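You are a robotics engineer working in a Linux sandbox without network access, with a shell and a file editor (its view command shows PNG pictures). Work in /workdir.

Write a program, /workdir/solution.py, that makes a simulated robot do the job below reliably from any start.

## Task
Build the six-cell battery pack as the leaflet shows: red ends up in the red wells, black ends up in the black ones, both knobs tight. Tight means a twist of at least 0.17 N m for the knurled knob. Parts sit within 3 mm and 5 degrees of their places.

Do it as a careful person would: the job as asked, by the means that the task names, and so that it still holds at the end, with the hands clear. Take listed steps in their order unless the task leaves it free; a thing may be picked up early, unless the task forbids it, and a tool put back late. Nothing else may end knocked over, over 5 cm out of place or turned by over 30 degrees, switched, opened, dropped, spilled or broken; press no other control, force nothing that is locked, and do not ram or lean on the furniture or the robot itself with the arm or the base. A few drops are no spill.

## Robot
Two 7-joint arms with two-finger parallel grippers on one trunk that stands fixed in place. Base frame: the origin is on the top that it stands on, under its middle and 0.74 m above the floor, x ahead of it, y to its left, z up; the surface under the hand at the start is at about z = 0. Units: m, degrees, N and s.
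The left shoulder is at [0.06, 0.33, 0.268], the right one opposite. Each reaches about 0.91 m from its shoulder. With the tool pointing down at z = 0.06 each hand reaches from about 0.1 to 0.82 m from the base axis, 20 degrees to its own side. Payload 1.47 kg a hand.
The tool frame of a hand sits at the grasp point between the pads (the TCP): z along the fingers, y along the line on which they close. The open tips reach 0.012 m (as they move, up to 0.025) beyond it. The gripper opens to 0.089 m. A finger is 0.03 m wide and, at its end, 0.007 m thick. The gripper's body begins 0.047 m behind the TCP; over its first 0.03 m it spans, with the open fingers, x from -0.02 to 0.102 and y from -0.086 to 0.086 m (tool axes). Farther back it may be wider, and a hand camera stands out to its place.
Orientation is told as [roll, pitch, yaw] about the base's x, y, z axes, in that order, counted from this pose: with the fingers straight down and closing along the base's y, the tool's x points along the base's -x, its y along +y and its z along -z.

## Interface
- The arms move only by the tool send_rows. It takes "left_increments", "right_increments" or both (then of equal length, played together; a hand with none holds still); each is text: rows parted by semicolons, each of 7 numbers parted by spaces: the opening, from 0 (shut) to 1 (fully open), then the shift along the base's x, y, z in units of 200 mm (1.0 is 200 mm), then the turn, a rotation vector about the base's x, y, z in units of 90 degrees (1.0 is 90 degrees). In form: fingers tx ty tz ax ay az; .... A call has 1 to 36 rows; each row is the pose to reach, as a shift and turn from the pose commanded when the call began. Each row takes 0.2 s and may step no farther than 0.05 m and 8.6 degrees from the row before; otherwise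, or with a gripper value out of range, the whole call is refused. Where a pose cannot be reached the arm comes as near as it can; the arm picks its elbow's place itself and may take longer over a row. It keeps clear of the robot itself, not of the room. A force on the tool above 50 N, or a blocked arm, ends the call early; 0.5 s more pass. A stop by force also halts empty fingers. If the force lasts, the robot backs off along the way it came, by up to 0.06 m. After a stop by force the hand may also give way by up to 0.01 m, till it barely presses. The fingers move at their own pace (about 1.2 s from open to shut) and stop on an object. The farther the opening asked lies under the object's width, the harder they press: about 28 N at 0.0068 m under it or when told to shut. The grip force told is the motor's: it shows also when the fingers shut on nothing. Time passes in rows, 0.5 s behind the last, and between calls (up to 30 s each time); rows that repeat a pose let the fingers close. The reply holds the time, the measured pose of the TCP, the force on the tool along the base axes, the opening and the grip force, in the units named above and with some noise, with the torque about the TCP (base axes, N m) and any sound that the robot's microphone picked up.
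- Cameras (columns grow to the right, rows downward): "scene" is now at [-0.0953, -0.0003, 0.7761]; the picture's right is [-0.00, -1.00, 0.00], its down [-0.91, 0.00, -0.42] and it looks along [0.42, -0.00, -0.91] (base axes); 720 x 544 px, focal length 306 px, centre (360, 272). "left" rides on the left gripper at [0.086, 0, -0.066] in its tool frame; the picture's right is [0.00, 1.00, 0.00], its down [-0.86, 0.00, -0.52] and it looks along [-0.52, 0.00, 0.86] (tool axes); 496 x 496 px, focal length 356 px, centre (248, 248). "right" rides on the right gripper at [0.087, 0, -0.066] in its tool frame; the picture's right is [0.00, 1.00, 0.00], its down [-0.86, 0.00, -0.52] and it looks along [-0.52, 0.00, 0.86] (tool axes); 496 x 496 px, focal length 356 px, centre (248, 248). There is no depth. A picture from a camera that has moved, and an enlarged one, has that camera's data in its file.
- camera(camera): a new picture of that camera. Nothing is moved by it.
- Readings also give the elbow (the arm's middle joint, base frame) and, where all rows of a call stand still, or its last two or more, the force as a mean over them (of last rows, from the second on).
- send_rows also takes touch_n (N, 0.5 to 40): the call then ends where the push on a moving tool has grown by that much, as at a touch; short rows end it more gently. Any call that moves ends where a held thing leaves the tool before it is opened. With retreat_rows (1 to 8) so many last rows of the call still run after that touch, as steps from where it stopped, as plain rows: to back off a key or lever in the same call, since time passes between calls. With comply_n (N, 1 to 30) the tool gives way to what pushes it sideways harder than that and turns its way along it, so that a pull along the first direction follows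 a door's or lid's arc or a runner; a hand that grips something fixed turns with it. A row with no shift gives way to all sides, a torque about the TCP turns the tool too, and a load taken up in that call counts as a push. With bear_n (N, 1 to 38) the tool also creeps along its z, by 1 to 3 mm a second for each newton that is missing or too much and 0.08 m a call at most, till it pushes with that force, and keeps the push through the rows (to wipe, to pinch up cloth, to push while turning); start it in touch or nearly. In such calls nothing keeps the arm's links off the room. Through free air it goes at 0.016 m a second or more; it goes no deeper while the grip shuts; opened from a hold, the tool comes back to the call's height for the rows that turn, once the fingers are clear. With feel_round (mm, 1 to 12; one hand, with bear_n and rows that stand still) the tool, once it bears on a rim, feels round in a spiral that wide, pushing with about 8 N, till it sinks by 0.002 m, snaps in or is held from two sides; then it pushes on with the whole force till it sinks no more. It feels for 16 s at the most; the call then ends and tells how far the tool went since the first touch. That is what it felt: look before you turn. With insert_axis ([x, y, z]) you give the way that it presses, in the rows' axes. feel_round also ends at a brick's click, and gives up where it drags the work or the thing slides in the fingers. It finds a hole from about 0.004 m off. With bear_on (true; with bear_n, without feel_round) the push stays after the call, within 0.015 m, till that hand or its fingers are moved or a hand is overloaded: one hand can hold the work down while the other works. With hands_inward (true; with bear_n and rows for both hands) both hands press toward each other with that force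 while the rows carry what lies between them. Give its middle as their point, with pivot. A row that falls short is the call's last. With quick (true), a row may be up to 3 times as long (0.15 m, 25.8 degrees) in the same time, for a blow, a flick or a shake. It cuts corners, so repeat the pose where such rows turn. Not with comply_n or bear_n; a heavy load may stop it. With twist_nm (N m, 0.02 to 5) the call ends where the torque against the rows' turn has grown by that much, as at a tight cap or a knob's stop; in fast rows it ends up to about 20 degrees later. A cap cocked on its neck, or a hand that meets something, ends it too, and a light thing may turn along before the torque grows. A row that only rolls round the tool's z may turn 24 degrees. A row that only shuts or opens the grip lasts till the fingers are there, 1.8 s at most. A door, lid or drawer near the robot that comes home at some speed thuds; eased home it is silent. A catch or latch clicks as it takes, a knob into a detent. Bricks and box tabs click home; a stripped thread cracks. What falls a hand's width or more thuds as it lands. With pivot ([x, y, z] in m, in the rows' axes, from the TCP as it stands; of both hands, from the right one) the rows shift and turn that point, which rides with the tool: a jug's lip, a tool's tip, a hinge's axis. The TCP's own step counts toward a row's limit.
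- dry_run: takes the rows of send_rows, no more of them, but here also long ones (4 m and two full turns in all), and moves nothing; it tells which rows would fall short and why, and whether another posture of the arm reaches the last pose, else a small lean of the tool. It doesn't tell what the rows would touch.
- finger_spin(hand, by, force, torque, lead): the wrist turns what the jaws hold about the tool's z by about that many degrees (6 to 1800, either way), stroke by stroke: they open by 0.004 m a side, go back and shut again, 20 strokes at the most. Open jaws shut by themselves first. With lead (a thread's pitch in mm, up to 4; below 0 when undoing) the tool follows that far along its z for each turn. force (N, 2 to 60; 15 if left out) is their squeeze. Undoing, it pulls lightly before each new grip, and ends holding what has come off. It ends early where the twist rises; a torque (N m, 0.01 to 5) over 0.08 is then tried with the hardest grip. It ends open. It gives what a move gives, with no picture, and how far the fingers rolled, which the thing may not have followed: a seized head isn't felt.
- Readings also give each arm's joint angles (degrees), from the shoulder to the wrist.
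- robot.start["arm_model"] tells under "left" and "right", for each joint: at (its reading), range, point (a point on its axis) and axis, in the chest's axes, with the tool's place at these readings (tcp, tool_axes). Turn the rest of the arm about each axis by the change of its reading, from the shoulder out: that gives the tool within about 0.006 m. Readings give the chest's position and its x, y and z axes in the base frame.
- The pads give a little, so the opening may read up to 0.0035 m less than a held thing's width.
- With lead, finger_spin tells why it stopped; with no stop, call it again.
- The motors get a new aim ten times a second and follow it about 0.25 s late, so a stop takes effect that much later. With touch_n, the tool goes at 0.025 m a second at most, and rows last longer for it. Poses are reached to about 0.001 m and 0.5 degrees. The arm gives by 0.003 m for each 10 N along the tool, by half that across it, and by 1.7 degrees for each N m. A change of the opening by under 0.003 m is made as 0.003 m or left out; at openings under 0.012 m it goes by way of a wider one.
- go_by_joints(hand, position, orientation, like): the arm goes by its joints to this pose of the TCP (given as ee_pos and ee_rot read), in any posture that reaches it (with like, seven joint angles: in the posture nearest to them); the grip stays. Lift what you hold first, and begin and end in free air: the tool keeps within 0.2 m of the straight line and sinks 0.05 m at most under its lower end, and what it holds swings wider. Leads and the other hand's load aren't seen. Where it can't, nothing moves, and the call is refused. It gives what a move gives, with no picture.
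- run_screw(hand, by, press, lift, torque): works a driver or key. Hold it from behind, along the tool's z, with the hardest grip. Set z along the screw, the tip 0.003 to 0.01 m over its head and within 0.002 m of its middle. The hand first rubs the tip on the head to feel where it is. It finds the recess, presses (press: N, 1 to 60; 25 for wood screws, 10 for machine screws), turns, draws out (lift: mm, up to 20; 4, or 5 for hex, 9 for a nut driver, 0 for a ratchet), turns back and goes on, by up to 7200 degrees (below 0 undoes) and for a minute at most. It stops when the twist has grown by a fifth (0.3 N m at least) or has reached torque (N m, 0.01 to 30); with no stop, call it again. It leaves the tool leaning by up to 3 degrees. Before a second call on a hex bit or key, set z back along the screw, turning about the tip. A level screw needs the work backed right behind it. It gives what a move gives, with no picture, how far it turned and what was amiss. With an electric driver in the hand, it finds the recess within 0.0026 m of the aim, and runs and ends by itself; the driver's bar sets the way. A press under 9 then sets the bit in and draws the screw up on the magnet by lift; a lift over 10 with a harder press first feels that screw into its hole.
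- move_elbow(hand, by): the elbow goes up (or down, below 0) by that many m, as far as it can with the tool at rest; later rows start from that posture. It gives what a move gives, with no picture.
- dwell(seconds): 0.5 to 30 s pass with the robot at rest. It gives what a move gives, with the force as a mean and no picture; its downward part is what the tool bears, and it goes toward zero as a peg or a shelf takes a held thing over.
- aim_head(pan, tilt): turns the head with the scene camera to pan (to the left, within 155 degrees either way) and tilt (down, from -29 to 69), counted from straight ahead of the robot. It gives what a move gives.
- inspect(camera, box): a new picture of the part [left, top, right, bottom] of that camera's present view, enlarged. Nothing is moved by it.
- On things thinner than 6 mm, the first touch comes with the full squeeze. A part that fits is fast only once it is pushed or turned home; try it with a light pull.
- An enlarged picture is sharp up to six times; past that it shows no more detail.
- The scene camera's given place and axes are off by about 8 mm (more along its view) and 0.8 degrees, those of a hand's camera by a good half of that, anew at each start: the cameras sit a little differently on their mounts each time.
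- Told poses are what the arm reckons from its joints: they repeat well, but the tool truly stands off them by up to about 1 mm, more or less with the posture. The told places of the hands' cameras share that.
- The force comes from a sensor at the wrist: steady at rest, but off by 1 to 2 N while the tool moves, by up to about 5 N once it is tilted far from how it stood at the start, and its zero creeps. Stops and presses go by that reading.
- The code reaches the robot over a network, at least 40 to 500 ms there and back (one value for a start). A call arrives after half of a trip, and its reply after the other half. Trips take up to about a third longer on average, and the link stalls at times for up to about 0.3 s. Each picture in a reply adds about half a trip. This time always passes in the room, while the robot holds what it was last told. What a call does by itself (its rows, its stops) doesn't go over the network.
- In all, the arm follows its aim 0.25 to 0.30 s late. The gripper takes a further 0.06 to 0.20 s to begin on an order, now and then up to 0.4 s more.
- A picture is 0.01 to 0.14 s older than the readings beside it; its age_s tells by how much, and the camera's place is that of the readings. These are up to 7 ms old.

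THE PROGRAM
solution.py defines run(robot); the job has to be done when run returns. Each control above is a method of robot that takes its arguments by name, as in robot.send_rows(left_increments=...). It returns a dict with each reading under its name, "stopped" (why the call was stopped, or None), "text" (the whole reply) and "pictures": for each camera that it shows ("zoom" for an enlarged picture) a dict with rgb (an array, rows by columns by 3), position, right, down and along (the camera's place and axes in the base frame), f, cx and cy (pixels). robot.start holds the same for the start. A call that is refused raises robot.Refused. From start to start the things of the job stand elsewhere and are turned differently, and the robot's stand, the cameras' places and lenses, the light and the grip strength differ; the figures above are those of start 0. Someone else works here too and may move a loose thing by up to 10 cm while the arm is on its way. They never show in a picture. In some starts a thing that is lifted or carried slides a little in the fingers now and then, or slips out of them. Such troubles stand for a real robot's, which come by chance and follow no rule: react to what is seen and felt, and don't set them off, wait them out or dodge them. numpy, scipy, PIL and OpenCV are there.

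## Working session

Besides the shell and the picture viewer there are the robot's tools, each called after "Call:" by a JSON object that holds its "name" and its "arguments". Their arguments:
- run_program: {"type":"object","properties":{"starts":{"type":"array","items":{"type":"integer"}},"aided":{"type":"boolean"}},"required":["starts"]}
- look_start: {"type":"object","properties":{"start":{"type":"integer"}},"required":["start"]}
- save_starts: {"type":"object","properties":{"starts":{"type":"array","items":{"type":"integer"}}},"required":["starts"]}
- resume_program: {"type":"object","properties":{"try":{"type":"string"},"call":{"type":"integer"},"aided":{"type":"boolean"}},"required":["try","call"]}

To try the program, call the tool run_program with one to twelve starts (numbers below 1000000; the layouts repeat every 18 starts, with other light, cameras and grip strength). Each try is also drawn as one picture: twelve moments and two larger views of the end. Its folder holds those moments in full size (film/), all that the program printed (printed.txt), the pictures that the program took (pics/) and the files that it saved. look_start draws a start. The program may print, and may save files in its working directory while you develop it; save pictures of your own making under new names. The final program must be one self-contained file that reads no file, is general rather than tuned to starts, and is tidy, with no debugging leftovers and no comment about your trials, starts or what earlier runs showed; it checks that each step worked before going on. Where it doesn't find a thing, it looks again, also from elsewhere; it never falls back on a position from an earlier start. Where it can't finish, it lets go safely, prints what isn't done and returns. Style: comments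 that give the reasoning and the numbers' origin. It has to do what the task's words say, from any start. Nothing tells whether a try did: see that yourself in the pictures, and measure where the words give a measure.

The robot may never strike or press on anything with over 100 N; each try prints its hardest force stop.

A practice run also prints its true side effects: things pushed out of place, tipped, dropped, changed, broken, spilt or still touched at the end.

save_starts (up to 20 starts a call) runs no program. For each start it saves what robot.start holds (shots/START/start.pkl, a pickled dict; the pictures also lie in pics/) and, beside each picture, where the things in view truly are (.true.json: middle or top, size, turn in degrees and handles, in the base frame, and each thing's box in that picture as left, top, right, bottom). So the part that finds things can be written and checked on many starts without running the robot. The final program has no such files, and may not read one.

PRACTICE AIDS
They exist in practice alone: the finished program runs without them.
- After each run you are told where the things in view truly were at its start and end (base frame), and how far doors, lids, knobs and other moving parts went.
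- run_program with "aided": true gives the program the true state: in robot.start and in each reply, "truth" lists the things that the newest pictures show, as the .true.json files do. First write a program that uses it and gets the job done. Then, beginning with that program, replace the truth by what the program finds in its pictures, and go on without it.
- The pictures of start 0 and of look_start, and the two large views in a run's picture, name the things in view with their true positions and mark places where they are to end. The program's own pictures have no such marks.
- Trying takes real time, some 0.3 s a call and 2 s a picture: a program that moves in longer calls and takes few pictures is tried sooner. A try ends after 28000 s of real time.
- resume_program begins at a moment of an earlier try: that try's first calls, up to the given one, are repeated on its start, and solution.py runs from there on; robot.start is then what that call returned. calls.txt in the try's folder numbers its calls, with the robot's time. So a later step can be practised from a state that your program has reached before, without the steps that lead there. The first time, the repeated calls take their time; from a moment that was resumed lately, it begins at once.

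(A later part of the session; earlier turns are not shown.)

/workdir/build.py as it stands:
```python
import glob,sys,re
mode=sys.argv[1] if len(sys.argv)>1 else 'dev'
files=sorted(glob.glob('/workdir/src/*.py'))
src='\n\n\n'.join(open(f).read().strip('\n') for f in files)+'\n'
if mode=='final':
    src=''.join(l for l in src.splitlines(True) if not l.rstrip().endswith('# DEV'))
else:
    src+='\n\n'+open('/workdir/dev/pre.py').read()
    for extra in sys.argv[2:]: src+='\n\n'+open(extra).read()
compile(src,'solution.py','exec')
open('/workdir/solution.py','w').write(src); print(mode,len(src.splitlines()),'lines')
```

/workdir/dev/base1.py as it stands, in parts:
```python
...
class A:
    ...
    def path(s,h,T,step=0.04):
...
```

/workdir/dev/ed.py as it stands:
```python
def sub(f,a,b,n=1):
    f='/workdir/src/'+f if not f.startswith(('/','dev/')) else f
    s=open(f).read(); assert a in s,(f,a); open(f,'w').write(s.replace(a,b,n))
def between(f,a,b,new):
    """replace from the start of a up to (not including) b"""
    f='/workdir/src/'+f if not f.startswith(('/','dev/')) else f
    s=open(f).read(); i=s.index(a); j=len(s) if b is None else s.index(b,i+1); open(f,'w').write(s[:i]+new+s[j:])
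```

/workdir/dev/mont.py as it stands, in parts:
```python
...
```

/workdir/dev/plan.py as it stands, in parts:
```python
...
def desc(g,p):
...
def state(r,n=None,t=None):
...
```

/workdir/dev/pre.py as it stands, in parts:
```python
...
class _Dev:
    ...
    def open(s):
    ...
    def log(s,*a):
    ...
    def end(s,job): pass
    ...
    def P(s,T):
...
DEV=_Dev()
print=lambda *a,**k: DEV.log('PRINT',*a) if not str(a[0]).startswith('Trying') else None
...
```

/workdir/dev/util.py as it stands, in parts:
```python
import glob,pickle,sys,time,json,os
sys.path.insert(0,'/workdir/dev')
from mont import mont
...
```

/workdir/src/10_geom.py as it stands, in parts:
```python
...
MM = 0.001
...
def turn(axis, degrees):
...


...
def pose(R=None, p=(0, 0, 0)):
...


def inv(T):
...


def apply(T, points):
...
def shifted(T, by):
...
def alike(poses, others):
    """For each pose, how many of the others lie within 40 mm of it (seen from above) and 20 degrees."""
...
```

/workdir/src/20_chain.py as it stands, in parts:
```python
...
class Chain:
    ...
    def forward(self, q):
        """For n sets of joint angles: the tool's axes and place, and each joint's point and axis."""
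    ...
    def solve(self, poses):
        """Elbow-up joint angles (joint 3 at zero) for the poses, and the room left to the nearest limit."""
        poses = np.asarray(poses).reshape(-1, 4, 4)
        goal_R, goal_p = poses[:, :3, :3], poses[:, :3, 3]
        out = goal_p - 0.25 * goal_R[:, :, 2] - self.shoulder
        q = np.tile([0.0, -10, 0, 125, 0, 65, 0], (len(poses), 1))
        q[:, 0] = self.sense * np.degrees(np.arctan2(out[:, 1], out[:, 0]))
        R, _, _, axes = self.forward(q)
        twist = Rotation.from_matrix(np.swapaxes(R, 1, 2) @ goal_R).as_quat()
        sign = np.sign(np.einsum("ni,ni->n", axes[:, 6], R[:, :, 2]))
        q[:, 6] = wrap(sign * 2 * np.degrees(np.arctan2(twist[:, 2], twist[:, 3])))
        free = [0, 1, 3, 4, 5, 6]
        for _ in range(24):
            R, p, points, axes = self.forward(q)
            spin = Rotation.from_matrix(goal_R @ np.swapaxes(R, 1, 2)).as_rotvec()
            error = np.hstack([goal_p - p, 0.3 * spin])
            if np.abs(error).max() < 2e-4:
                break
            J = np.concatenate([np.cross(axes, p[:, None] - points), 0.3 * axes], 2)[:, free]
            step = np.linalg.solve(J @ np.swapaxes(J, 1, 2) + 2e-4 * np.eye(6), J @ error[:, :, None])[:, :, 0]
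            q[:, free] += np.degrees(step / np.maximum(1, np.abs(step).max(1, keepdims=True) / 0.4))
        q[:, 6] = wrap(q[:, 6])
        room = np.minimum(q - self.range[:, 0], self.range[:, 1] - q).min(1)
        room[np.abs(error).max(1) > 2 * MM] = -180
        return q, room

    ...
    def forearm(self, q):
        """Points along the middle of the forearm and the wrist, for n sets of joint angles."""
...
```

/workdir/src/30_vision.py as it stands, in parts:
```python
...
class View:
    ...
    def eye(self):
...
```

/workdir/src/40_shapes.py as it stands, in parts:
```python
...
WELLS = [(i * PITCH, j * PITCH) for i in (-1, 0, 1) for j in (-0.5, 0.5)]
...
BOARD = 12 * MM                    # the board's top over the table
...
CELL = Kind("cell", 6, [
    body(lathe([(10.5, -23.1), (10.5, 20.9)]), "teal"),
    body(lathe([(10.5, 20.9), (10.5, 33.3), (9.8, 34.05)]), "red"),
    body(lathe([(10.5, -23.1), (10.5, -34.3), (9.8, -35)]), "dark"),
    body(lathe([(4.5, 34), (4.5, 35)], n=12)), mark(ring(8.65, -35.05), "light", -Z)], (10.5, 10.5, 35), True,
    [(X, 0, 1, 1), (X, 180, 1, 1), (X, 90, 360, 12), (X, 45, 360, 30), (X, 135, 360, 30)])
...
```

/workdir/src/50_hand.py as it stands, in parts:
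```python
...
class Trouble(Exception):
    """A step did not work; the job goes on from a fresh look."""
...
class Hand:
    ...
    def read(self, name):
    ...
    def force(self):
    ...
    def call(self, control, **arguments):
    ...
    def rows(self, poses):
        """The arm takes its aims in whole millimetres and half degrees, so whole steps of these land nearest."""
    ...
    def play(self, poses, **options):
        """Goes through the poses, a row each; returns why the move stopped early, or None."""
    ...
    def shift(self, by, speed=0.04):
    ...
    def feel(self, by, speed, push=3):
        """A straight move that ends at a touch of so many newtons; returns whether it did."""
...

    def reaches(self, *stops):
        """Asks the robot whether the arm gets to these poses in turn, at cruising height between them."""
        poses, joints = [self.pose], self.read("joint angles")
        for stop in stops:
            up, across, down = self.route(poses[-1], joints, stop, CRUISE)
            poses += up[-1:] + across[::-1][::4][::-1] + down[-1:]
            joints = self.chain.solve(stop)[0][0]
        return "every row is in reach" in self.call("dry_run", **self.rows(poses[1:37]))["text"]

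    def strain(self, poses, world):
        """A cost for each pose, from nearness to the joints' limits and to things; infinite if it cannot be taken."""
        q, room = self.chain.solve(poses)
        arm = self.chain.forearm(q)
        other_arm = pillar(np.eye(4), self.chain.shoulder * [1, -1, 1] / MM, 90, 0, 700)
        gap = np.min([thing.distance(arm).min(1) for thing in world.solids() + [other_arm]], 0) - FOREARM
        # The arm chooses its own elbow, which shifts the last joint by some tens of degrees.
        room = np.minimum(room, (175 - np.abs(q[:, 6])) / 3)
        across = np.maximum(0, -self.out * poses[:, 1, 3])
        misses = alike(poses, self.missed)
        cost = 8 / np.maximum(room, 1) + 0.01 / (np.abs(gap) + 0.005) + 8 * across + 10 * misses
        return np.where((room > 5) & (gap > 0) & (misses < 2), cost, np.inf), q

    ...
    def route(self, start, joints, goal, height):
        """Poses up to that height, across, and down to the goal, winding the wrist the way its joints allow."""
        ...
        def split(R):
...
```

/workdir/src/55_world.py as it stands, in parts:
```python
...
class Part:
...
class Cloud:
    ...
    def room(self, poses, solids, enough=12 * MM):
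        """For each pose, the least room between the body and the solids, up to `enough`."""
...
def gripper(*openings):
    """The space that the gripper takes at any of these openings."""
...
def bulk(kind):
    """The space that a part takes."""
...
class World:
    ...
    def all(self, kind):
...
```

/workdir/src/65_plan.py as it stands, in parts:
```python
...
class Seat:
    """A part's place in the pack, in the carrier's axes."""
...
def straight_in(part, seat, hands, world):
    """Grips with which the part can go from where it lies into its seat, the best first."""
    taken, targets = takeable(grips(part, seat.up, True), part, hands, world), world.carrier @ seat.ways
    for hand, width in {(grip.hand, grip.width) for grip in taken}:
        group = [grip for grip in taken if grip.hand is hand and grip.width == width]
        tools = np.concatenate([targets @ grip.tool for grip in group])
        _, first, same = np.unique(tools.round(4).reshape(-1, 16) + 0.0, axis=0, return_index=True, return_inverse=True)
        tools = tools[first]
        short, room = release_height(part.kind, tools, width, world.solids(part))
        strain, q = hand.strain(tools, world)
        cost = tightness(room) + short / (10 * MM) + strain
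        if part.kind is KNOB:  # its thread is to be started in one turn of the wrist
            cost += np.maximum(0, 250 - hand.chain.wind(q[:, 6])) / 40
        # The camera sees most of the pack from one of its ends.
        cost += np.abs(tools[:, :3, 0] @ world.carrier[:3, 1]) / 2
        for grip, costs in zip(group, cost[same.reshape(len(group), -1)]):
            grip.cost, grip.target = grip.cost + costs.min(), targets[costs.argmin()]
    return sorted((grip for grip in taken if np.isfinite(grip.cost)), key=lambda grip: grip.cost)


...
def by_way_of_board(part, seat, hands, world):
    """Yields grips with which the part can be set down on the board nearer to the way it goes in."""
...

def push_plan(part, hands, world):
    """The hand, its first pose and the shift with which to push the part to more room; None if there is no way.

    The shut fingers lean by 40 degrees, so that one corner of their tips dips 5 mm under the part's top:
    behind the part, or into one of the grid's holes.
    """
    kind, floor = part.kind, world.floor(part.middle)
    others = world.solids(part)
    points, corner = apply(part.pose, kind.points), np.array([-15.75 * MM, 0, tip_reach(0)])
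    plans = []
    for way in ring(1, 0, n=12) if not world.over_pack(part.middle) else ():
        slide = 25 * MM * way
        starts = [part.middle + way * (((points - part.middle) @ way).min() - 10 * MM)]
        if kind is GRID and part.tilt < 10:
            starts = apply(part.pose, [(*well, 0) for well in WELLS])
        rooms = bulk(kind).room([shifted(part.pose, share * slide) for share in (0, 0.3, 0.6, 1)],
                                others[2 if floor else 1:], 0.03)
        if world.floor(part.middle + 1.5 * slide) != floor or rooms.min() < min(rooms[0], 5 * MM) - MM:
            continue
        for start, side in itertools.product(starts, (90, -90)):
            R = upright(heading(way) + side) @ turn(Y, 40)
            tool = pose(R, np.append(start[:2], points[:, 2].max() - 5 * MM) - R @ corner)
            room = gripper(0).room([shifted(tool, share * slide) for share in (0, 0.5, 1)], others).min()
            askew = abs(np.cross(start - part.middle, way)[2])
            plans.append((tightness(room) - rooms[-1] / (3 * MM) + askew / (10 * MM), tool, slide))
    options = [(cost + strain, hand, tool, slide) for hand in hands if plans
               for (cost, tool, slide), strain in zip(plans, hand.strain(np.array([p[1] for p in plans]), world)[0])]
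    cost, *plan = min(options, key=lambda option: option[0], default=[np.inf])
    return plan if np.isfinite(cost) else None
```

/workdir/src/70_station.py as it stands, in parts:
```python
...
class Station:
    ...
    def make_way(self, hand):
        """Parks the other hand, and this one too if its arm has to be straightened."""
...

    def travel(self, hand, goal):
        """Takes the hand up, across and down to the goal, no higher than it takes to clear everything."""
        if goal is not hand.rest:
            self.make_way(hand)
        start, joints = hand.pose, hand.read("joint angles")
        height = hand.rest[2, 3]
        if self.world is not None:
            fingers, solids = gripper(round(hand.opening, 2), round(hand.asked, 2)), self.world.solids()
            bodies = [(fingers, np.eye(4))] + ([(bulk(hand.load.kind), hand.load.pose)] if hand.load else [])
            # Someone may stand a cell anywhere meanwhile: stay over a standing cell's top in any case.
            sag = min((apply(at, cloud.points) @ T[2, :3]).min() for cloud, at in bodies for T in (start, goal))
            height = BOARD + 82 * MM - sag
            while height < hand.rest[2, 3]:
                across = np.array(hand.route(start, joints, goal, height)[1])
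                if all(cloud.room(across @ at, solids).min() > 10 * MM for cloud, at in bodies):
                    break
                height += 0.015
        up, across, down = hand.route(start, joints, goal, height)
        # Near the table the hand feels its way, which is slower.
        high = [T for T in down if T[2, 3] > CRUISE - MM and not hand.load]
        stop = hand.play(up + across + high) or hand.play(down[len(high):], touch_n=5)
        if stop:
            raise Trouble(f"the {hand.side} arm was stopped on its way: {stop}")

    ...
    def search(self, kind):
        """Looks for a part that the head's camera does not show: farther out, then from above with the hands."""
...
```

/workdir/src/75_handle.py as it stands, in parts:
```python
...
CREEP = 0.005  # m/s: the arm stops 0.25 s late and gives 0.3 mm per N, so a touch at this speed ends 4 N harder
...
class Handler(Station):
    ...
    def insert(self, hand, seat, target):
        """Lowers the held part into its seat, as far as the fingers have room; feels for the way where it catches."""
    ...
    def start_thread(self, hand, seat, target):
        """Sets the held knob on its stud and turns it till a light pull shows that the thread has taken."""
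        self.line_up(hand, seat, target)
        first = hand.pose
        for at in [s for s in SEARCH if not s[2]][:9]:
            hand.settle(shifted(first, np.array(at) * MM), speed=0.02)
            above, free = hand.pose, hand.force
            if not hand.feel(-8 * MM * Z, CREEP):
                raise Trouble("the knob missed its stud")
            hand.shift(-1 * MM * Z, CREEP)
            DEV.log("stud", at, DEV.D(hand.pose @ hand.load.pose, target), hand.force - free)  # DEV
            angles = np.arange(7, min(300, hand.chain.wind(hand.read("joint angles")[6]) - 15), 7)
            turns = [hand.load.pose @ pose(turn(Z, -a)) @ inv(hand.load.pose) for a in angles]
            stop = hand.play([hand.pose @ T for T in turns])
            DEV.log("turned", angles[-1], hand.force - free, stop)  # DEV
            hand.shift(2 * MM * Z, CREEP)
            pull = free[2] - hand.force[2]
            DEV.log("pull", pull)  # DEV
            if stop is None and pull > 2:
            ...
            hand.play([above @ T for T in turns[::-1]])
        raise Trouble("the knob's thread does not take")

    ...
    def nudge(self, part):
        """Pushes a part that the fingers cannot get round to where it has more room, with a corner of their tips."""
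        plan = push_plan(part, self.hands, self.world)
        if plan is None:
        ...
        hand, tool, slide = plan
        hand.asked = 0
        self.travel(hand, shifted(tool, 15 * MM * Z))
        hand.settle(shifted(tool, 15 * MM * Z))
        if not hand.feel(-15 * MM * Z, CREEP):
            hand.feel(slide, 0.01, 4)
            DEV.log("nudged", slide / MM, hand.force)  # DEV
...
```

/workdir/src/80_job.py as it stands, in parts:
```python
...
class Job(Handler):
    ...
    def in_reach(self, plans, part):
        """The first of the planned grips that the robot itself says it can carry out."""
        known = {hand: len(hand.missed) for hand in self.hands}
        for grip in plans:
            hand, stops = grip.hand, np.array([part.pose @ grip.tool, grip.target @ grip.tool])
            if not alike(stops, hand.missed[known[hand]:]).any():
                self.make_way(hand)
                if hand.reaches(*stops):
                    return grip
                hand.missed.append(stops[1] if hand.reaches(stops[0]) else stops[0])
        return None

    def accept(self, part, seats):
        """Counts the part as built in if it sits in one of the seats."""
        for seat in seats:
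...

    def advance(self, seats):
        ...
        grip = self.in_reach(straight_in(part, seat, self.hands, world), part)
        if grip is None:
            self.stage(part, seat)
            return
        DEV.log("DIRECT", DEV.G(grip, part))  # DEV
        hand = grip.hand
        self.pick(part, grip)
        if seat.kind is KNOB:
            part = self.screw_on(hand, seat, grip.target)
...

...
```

```bash
cd /workdir; rm -rf /tmp/src_bak3; cp -r src /tmp/src_bak3; cat > /tmp/e1.py <<'EOF'
import sys; sys.path.insert(0,'/workdir/dev')
from ed import *
# 1 thread test
between('75_handle.py','            hand.shift(2 * MM * Z, CREEP)\n            pull =','        raise Trouble("the knob\'s thread does not take")','''            # Each millimetre pulls with about 3 N more; twice that would lift the pack's end.
            for _ in range(5):
                hand.shift(MM * Z, CREEP)
                DEV.log("pull", free[2] - hand.force[2])  # DEV
                if free[2] - hand.force[2] > 2:
                    hand.shift(-MM * Z, CREEP)
                    return
            hand.play([above @ T for T in turns[::-1]])
''')
sub('75_handle.py','''            stop = hand.play([hand.pose @ T for T in turns])
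            DEV.log("turned", angles[-1], hand.force - free, stop)  # DEV
''','''            if hand.play([hand.pose @ T for T in turns]):
                raise Trouble("the knob jams on its stud")
            DEV.log("turned", angles[-1], hand.force - free)  # DEV
''')
# 2 soft last joint
sub('20_chain.py','''and the room left to the nearest limit."""''','''and the room left to the first six joints' limits."""''')
sub('20_chain.py','room = np.minimum(q - self.range[:, 0], self.range[:, 1] - q).min(1)','room = np.minimum(q - self.range[:, 0], self.range[:, 1] - q)[:, :6].min(1)')
between('50_hand.py','        # The arm chooses its own elbow, which shifts','        return np.where((room > 5)','''        # The arm chooses its own elbow, which shifts the last joint by some tens of degrees, for better or worse.
        last = (self.chain.range[6, 1] - np.abs(q[:, 6])) / 3
        across = np.maximum(0, -self.out * poses[:, 1, 3])
        misses = alike(poses, self.missed)
        cost = 8 / np.maximum(np.minimum(room, last), 0.6) + 0.01 / (np.abs(gap) + 0.005) + 8 * across + 10 * misses
''')
sub('65_plan.py','''    return sorted((grip for grip in taken if np.isfinite(grip.cost)), key=lambda grip: grip.cost)
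''','''    # An easy plan costs 3 to 8; one that costs twice that is better split in two by way of the board.
    return sorted((grip for grip in taken if grip.cost < 16), key=lambda grip: grip.cost)
''')
# 3 same course for the dry run
between('50_hand.py','    def reaches(self, *stops):','    def strain(','''    def reaches(self, poses):
        """Asks the robot whether the arm gets to these poses in turn."""
        return "every row is in reach" in self.call("dry_run", **self.rows(poses))["text"]

''')
between('70_station.py','    def travel(self, hand, goal):','        # Near the table the hand feels','''    def course(self, hand, start, joints, goal, openings, load):
        """Poses up, across and down to the goal, no higher than it takes for fingers and load to clear everything."""
        height = hand.rest[2, 3]
        if self.world is not None:
            solids, bodies = self.world.solids(), [(gripper(*(round(o, 2) for o in openings)), np.eye(4))]
            bodies += [(bulk(load.kind), load.pose)] if load else []
            # Someone may stand a cell anywhere meanwhile: stay over a standing cell's top in any case.
            sag = min((apply(at, cloud.points) @ T[2, :3]).min() for cloud, at in bodies for T in (start, goal))
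            height = BOARD + 82 * MM - sag
            while height < hand.rest[2, 3]:
                across = np.array(hand.route(start, joints, goal, height)[1])
                if all(cloud.room(across @ at, solids).min() > 10 * MM for cloud, at in bodies):
                    break
                height += 0.015
        return hand.route(start, joints, goal, height)

    def rehearse(self, hand, opening, legs):
        """Has the robot try the legs, each a goal and a load, without moving; returns the first goal out of reach."""
        poses, joints = [hand.pose], hand.read("joint angles")
        for goal, load in legs:
            up, across, down = self.course(hand, poses[-1], joints, goal, [opening], load)
            # A dry run takes 36 rows, but long ones.
            poses += up[-1:] + across[::-(len(across) // 12 + 1)][::-1] + down[::-(len(down) // 4 + 1)][::-1]
            if not hand.reaches(poses[1:]):
                return goal
            joints = hand.chain.solve(goal)[0][0]
        return None

    def travel(self, hand, goal):
        if goal is not hand.rest:
            self.make_way(hand)
        up, across, down = self.course(hand, hand.pose, hand.read("joint angles"), goal, [hand.opening, hand.asked],
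                                       hand.load)
''')
between('80_job.py','        known = {hand: len(hand.missed)','    def accept(','''        known = {hand: len(hand.missed) for hand in self.hands}
        for grip in plans:
            hand, stops = grip.hand, np.array([part.pose @ grip.tool, grip.target @ grip.tool])
            if not alike(stops, hand.missed[known[hand]:]).any():
                self.make_way(hand)
                miss = self.rehearse(hand, grip.opening, zip(stops, (None, Part(part.kind, inv(grip.tool)))))
                if miss is None:
                    return grip
                hand.missed.append(miss)
        return None

''')
sub('80_job.py','''        if grip is None:
            self.nudge(part)
            return
''','''        if grip is None:
            # What an arm reaches depends on the posture it comes from, so next time every grip gets a new chance.
            for hand in self.hands:
                hand.missed.clear()
            self.nudge(part)
            return
''')
EOF
python3 /tmp/e1.py; grep -n -B3 -A12 "nudged \[" runs/017_start36/log.txt runs/016_start7/log.txt | cut -c1-250 | head -70
```

```text
runs/017_start36/log.txt-442- 836.9     .336 r send_rows x4 {'touch_n': 5} (360.7 -5.1 64.9|y119.9 t140.0) op 0.0 g 23 F [ 0.  -0.1 -0.4] M [4. 3. 1.] q [   5   16   28  135   52   43 -131] e0.54 
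runs/017_start36/log.txt-443- 841.1     .337 r send_rows x16 {'touch_n': 3} (360.8 -5.2 50.7|y119.9 t140.0) op 0.0 g 23 F [ 0.1  0.1 -0.1] M [0. 2. 2.] q [   5   18   28  134   53   41 -132] e0.53 
runs/017_start36/log.txt-444- 843.1     .338 r send_rows x14 {'touch_n': 4} (354.1 -8.7 50.2|y119.9 t140.0) op 0.0 g 23 F [ 0.1  0.5 -0.4] M [-2.  4.  3.] q [   5   17   28  136   54   41 -133] e0.53 stopped in row 6 (right hand): TOUCH
runs/017_start36/log.txt:445: 843.1 nudged [-21.7 -12.5   0. ] [ 0.1  0.5 -0.4]
runs/017_start36/log.txt-446- 844.8     .339 r send_rows x4  (354.5 -8.6 70.4|y119.9 t140.0) op 0.0 g 23 F [ 0.5  0.6 -0.7] M [ 0. 10.  7.] q [   5   14   28  136   53   43 -131] e0.54 
runs/017_start36/log.txt-447- 848.0     .340 r send_rows x11  (369.0 -36.8 160.1|y120.3 t179.5) op 88.9 g 0 F [ 0.1  0.4 -0.4] M [-5.  2.  0.] q [  8  -4  35 133   3  50 -79] e0.56 
runs/017_start36/log.txt-448- 848.0     .341 view right
runs/017_start36/log.txt-449- 853.4     .342 r send_rows x19  (408.0 -10.0 160.4|y-0.2 t179.6) op 88.9 g 0 F [ 0.1  0.5 -0.2] M [-7.  2.  0.] q [ 11   6  32 123  -4  52  46] e0.55 
runs/017_start36/log.txt-450- 853.4     .343 view right
runs/017_start36/log.txt-451- 853.4 examined grid (368.2 -1.8 18.4|y95.3 t0.0) 0.99 was (353.9 -10.2 19.0|y94.4 t0.0)
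runs/017_start36/log.txt-452- 861.6     .344 r send_rows x26  (280.4 -730.6 300.3|y-45.0 t179.5) op 88.9 g 0 F [ 0.1  0.2 -0.3] M [-3.  2.  0.] q [-28  -5 -32 109  -3  75 -14] e0.56 
runs/017_start36/log.txt-453- 863.2     .345 r go_by_joints x1 {'hand': 'right', 'position': [0.2808, -0.7296, 0.3008], 'orientation': [-0.1, -0.5, 135.0], 'like': [-61.208885089057894, -3.847220334954466, 0.0, 109.22615833390594, -0.0312920668101101
runs/017_start36/log.txt-454- 863.2 STAGE grid l c15.0 w54 gap3 at[20.  0. 58.] lean+49/+0 yaw-84 -> (349 39 t11) lean+38/+0 yaw-90
runs/017_start36/log.txt-455- 869.5     .347 l send_rows x25  (363.3 54.8 118.4|y-84.9 t129.7) op 60.5 g 0 F [0.2 0.  0.6] M [9. 7. 0.] q [  16   -7   12  154   91   42 -136] e0.57 
runs/017_start36/log.txt-456- 872.7     .348 l send_rows x4 {'touch_n': 5} (363.7 54.9 62.5|y-85.0 t130.2) op 60.5 g 0 F [0.2 0.2 0.5] M [6. 6. 1.] q [  16    5   12  152  101   40 -150] e0.56 
runs/017_start36/log.txt-457- 872.7     .349 view left
```

```bash
cd /workdir; export OMP_NUM_THREADS=1; python3 - <<'EOF'
import sys; sys.path.insert(0,'/workdir/dev')
from ed import *
sub('75_handle.py','hand.feel(slide, 0.01, 4)','hand.feel(slide, 0.01, 10)')
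EOF
python3 build.py dev; cat > /tmp/p1.py <<'EOF'
import sys; sys.path.insert(0,'/workdir/dev')
from plan import *
for n in (101,289):
    w,hands=state('017_start43',n)
    for p in w.all(CELL):
        if 45<p.tilt<135:
            seat=Seat('c',CELL,WELLS[1],13,22,n>200)
            t=time.process_time(); print(DEV.P(p.pose))
            print(' direct',[desc(g,p) for g in straight_in(p,seat,hands,w)[:3]])
            for g in itertools.islice(by_way_of_board(p,seat,hands,w),12): print('   ',desc(g,p), g.hand.chain.solve(p.pose@g.tool)[0][0].round())
            print(time.process_time()-t)
EOF
python3 /tmp/p1.py
```

```text
dev 2170 lines
```

```bash
cd /workdir; export OMP_NUM_THREADS=1; grep -E "examined|view right|view left" runs/017_start43/log.txt | sed -n 10,40p | cut -c1-120; sed -n 60,100p dev/util.py
```

```text
 111.0     .38 view right
 122.4     .46 view right
 127.3     .48 view right
 127.3 examined cell (377.3 -12.0 47.4|y-0.5 t0.0) 0.83 was (376.8 -11.3 47.0|y-3.5 t0.0)
 132.4     .52 view right
 139.6     .56 view right
 145.4     .59 view right
 145.4     .60 view right
 157.3     .65 view right
 170.1     .68 view left
 175.0     .70 view left
 175.0 examined cell (256.0 180.1 47.4|y-3.1 t0.0) 0.74 was (256.2 180.3 46.9|y-0.4 t0.0)
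 189.9     .75 view right
 199.2     .81 view right
 205.3     .84 view right
 210.0     .87 view right
 210.0     .88 view right
 222.7     .94 view right
 236.4     .98 view left
 240.3     .100 view left
 240.3 examined cell (189.3 314.5 9.7|y179.5 t90.1) 0.90 was (189.9 315.6 9.5|y179.7 t89.6)
 278.4     .116 view left
 282.2     .118 view left
 282.2 examined cell (189.5 314.7 10.0|y179.4 t90.0) 0.88 was (189.9 315.5 9.6|y179.5 t89.8)
 317.9     .136 view left
 321.8     .138 view left
 321.8 examined cell (189.2 314.5 9.6|y179.5 t90.2) 0.89 was (189.9 315.6 9.5|y179.7 t89.6)
 363.3     .150 view left
 368.1     .152 view left
 368.1 examined cell (355.1 209.4 47.3|y-2.5 t180.0) 0.82 was (355.6 209.3 47.1|y-0.4 t180.0)
 379.9     .156 view left
DEV=_Q()
KIND={k.name:k for k in (CELL,GRID,BRIDGE,COVER,KNOB)}
TRUE={'round cell':CELL,'cell grid':GRID,'contact bridge':BRIDGE,'pack cover':COVER,'knurled knob':KNOB}
def loadview(run,n):
    d=pickle.load(open(glob.glob(f'/workdir/runs/{run}/v/{n}.pkl')[0],'rb')); v=View.__new__(View)
    v.rgb=cv2.imdecode(d['png'],1).astype(np.float32); v.size=np.array(v.rgb.shape[1::-1])
    for k in ('told','pose','tool','f','centre','cam','truth','opening'): setattr(v,k,d[k])
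    v.load=d.get('load'); v.held=[]; v.blockers=[]; v.fingers=[] if v.cam=='scene' else [(p,v.tool,0.8*MM) for p in finger_shape(v.opening)]
    v.n=n; v.world=None; v.white=d.get('white')
    if d['world']:
        w=World(d['world']['board'],[np.array([.06,.33,.268]),np.array([.06,-.33,.268])]); w.carrier=d['world']['carrier']
        w.loose=[Part(KIND[k],T) for k,T in d['world']['loose']]; w.built=[Part(KIND[k],T) for k,T in d['world']['built']]; v.world=w
    return v
def viewlist(run): return sorted(int(os.path.basename(f)[:-4]) for f in glob.glob(f'/workdir/runs/{run}/v/*.pkl'))
```

```bash
cd /workdir; export OMP_NUM_THREADS=1; sed -i 's/for n in (101,289)/for n in (100,286)/; s/for p in w.all(CELL):/for p in w.all(CELL):\n        print(DEV.P(p.pose))/' /tmp/p1.py; python3 /tmp/p1.py; grep -n "examined cell (18" runs/017_start43/log.txt | cut -c1-100
```

```text
(355.6 209.3 47.1|y0.4 t180.0)
(355.5 149.1 47.0|y2.7 t180.0)
(285.2 114.1 47.4|y-1.0 t180.0)
(189.9 315.6 9.5|y179.7 t89.6)
(189.9 315.6 9.5|y179.7 t89.6)
 direct []
    l c13.7 w21 gap6 lean+50/+0 yaw-90 -> (369 28 t0) lean-39/+0 yaw-91 [ -52.   -2.    0.  170.   33.   60. -171.]
    l c20.5 w21 gap6 lean+60/+0 yaw-90 -> (349 28 t0) lean-29/+0 yaw-61 [ -57.   11.    0.  161.   30.   67. -175.]
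    l c14.1 w21 gap6 lean+50/+0 yaw-90 -> (369 28 t0) lean-39/+0 yaw-91 [ -53.   -1.    0.  168.   31.   61. -171.]
    l c20.7 w21 gap6 lean+60/+0 yaw-90 -> (349 28 t0) lean-29/+0 yaw-61 [ -57.   11.    0.  161.   30.   67. -175.]
    l c22.2 w21 gap6 lean+70/+0 yaw-90 -> (349 28 t0) lean-19/+0 yaw-61 [ -61.   22.    0.  153.   28.   74. -178.]
    l c13.8 w21 gap6 lean+50/+0 yaw-90 -> (369 28 t0) lean-39/+0 yaw-91 [ -52.   -3.    0.  169.   32.   61. -171.]
    l c21.9 w21 gap3 lean+60/+0 yaw-90 -> (349 28 t0) lean-29/+0 yaw-61 [ -55.    9.    0.  164.   33.   66. -176.]
    l c22.5 w21 gap6 lean+70/+0 yaw-90 -> (349 28 t0) lean-19/+0 yaw-61 [ -59.   22.    0.  155.   30.   73. -178.]
    l c14.9 w21 gap6 lean+50/+0 yaw-90 -> (349 28 t0) lean-39/+0 yaw-61 [ -55.   -0.    0.  167.   30.   61. -171.]
    l c21.2 w21 gap6 lean+60/+0 yaw-90 -> (349 28 t0) lean-29/+0 yaw-61 [ -58.   11.    0.  161.   30.   67. -175.]
    l c23.6 w21 gap3 lean+70/+0 yaw-90 -> (349 28 t0) lean-19/+0 yaw-61 [ -56.   20.    0.  159.   34.   71. -180.]
    l c22.6 w21 gap6 lean+70/+0 yaw-90 -> (349 28 t0) lean-19/+0 yaw-61 [ -61.   22.    0.  153.   28.   74. -178.]
3.413361109
(257.3 -6.2 50.7|y29.8 t0.7)
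(281.7 -32.0 50.3|y44.8 t1.8)
(189.9 315.6 9.5|y179.7 t89.7)
(189.9 315.6 9.5|y179.7 t89.7)
 direct []
    r c11.3 w21 gap6 lean+50/+0 yaw89 -> (329 -291 t180) lean-40/+0 yaw-58 [  79.   37.    0.  106.  146.   15. -154.]
    r c12.5 w21 gap6 lean-20/+0 yaw-90 -> (369 28 t180) lean+70/+0 yaw-88 [ 78.  38.   0. 105.  13.  18. 157.]
    r c12.6 w21 gap6 lean+60/+0 yaw89 -> (349 -31 t180) lean-30/+0 yaw61 [  76.   37.    0.  112.  156.   31. -166.]
    l c14.3 w21 gap6 lean+50/+0 yaw89 -> (369 28 t180) lean-40/+0 yaw-88 [ 57.   1.   0. 165. -29.  62. 171.]
    l c20.8 w21 gap6 lean+60/+0 yaw89 -> (349 28 t180) lean-30/+0 yaw-58 [ 60.  13.   0. 158. -28.  68. 175.]
    l c11.2 w21 gap6 lean+40/+0 yaw89 -> (369 28 t180) lean-50/+0 yaw-88 [ 52. -11.   0. 172. -29.  56. 166.]
    r c11.4 w21 gap6 lean+50/+0 yaw89 -> (329 -291 t180) lean-40/+0 yaw-58 [  79.   38.    0.  104.  145.   14. -153.]
    r c12.9 w21 gap6 lean+60/+0 yaw89 -> (329 -291 t180) lean-30/+0 yaw-58 [  77.   39.    0.  108.  156.   29. -165.]
    l c14.3 w21 gap6 lean+50/+0 yaw89 -> (369 28 t180) lean-40/+0 yaw-88 [ 55.  -0.   0. 167. -30.  61. 171.]
    r c14.5 w21 gap3 lean-20/+0 yaw-90 -> (349 28 t180) lean+70/+0 yaw-88 [ 78.  39.   0. 103.  12.  19. 158.]
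    l c21.0 w21 gap6 lean+60/+0 yaw89 -> (349 28 t180) lean-30/+0 yaw-58 [ 60.  12.   0. 158. -28.  68. 175.]
    l c11.2 w21 gap6 lean+40/+0 yaw89 -> (369 28 t180) lean-50/+0 yaw-88 [ 52. -11.   0. 172. -28.  56. 166.]
3.687898819
(257.4 -6.6 51.4|y29.8 t0.4)
(281.9 -31.9 51.5|y44.7 t0.5)
(257.7 -56.6 51.2|y-60.0 t0.5)
(282.0 -6.2 52.0|y29.8 t179.4)
(257.0 -31.3 51.8|y59.9 t179.6)
127: 240.3 examined cell (189.3 314.5 9.7|y179.5 t90.1) 0.90 was (189.9 315.6 9.5|y179.7 t89.6)
150: 282.2 examined cell (189.5 314.7 10.0|y179.4 t90.0) 0.88 was (189.9 315.5 9.6|y179.5 t89.8)
175: 321.8 examined cell (189.2 314.5 9.6|y179.5 t90.2) 0.89 was (189.9 315.6 9.5|y179.7 t89.6)
377: 670.2 examined cell (189.5 314.7 9.7|y179.4 t90.0) 0.89 was (189.9 315.6 9.5|y179.7 t89.7)
402: 711.2 examined cell (189.2 314.5 9.4|y179.4 t90.1) 0.90 was (189.9 315.6 9.5|y179.6 t89.7)
426: 753.1 examined cell (189.2 314.4 9.6|y179.5 t90.1) 0.89 was (189.9 315.6 9.6|y179.7 t89.6)
444: 792.9 examined cell (189.6 314.7 9.7|y179.4 t90.0) 0.88 was (189.9 315.5 9.6|y179.5 t89.8)
463: 830.5 examined cell (189.1 314.5 9.2|y179.4 t90.1) 0.89 was (189.9 315.6 9.5|y179.6 t89.6)
481: 871.8 examined cell (189.4 314.4 9.7|y179.5 t90.1) 0.89 was (189.9 315.6 9.5|y179.7 t89.6)
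498: 914.9 examined cell (189.5 314.7 9.7|y179.4 t90.0) 0.88 was (189.9 315.5 9.6|y179.5 t89.8)
```

```bash
cd /workdir; export OMP_NUM_THREADS=1; cat > /tmp/p2.py <<'EOF'
import sys; sys.path.insert(0,'/workdir/dev')
from plan import *
import re
w,hands=state('017_start43',100)
H={h.side[0]:h for h in hands}
rows=[]
for f in sorted(glob.glob('/workdir/runs/01[4-7]_*/log.txt')):
    for l in open(f):
        m=re.search(r'\.\d+ ([lr]) send_rows.* q \[([^\]]*)\]',l)
        if not m: continue
        h=H[m[1]]; q=np.array(m[2].split(),float)[None]
        R,p,pts,_=h.chain.forward(q); arm=h.chain.forearm(q)[0]
        o=h.chain.shoulder*[1,-1,1]
        d=np.linalg.norm((arm-o)[:,:2],axis=1)
        if 'other arm' in l or d.min()<0.22: rows.append((f.split('/')[-2],'MEET' if 'other arm' in l else 'ok',m[1],(d*1e3).round(),(arm[d.argmin()]*1e3).round(),(p[0]*1e3).round()))
for r in rows:
    if r[1]=='MEET': print(*r)
ok=sorted([r for r in rows if r[1]=='ok'],key=lambda r:r[3].min())
for r in ok[:14]: print(*r)
EOF
python3 /tmp/p2.py
```

```text
017_start43 MEET r [419. 366. 326. 318. 313.] [351. 213. 330.] [197. 213. 133.]
017_start43 MEET r [452. 387. 332. 323. 318.] [310. 134. 461.] [181. 211. 262.]
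017_start43 MEET r [404. 339. 278. 244. 212.] [143. 135. 319.] [227. 270. 125.]
017_start43 MEET r [410. 359. 322. 316. 313.] [349. 210. 328.] [195. 210. 131.]
017_start43 MEET r [440. 376. 322. 313. 309.] [302. 138. 457.] [170. 211. 257.]
017_start43 MEET r [356. 290. 227. 220. 217.] [143. 129. 324.] [217. 266. 129.]
017_start43 MEET r [424. 370. 330. 321. 316.] [350. 206. 327.] [198. 202. 129.]
017_start43 MEET r [452. 387. 332. 323. 318.] [311. 134. 461.] [179. 212. 264.]
017_start43 MEET r [409. 344. 282. 249. 217.] [144. 130. 321.] [224. 266. 127.]
014_start8 ok l [217. 161. 142. 156. 177.] [ 196. -291.  325.] [ 221. -290.   68.]
014_start8 ok l [225. 169. 147. 159. 178.] [ 200. -287.  388.] [ 217. -288.  130.]
014_start8 ok l [219. 165. 147. 161. 182.] [ 200. -287.  326.] [ 220. -289.   68.]
014_start10 ok r [237. 178. 149. 157. 173.] [191. 259. 369.] [233. 323. 122.]
014_start10 ok r [240. 179. 149. 156. 171.] [189. 255. 369.] [230. 321. 123.]
014_start8 ok l [220. 166. 150. 164. 185.] [ 202. -282.  299.] [ 226. -279.   42.]
014_start8 ok l [220. 166. 150. 164. 185.] [ 202. -282.  299.] [ 226. -279.   42.]
014_start8 ok l [221. 168. 152. 166. 187.] [ 205. -285.  322.] [ 224. -284.   65.]
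014_start8 ok l [221. 168. 152. 166. 187.] [ 205. -285.  322.] [ 224. -284.   65.]
014_start0 ok r [321. 250. 193. 170. 153.] [210. 298. 366.] [212. 296. 116.]
014_start10 ok r [241. 182. 153. 160. 176.] [192. 253. 365.] [233. 315. 117.]
014_start10 ok r [239. 182. 155. 163. 180.] [195. 254. 341.] [242. 317.  95.]
014_start10 ok r [239. 182. 155. 163. 180.] [195. 254. 341.] [242. 317.  95.]
014_start0 ok r [322. 252. 195. 172. 156.] [213. 298. 342.] [212. 302.  92.]
```

```bash
cd /workdir; export OMP_NUM_THREADS=1; python3 - <<'EOF'
import sys; sys.path.insert(0,'/workdir/dev')
from ed import *
sub('65_plan.py','''def push_plan(part, hands, world):
    """The hand, its first pose and the shift with which to push the part to more room; None if there is no way.
''','''def pushes(part, hands, world):
    """Ways to push the part to more room, the best first: each a hand, its first pose and the shift from there.
''')
sub('65_plan.py','''    cost, *plan = min(options, key=lambda option: option[0], default=[np.inf])
    return plan if np.isfinite(cost) else None''','''    return [push for cost, *push in sorted(options, key=lambda option: option[0]) if np.isfinite(cost)]''')
between('75_handle.py','        plan = push_plan(','        hand.asked = 0\n','''        for hand, tool, slide in pushes(part, self.hands, self.world):
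            self.make_way(hand)
            if self.rehearse(hand, 0, [(tool, None), (shifted(tool, slide), None)]) is None:
                break
        else:
            raise Trouble(f"the {part.kind.name} cannot be taken where it lies")
''')
EOF
python3 build.py dev
```

```text
dev 2171 lines
```

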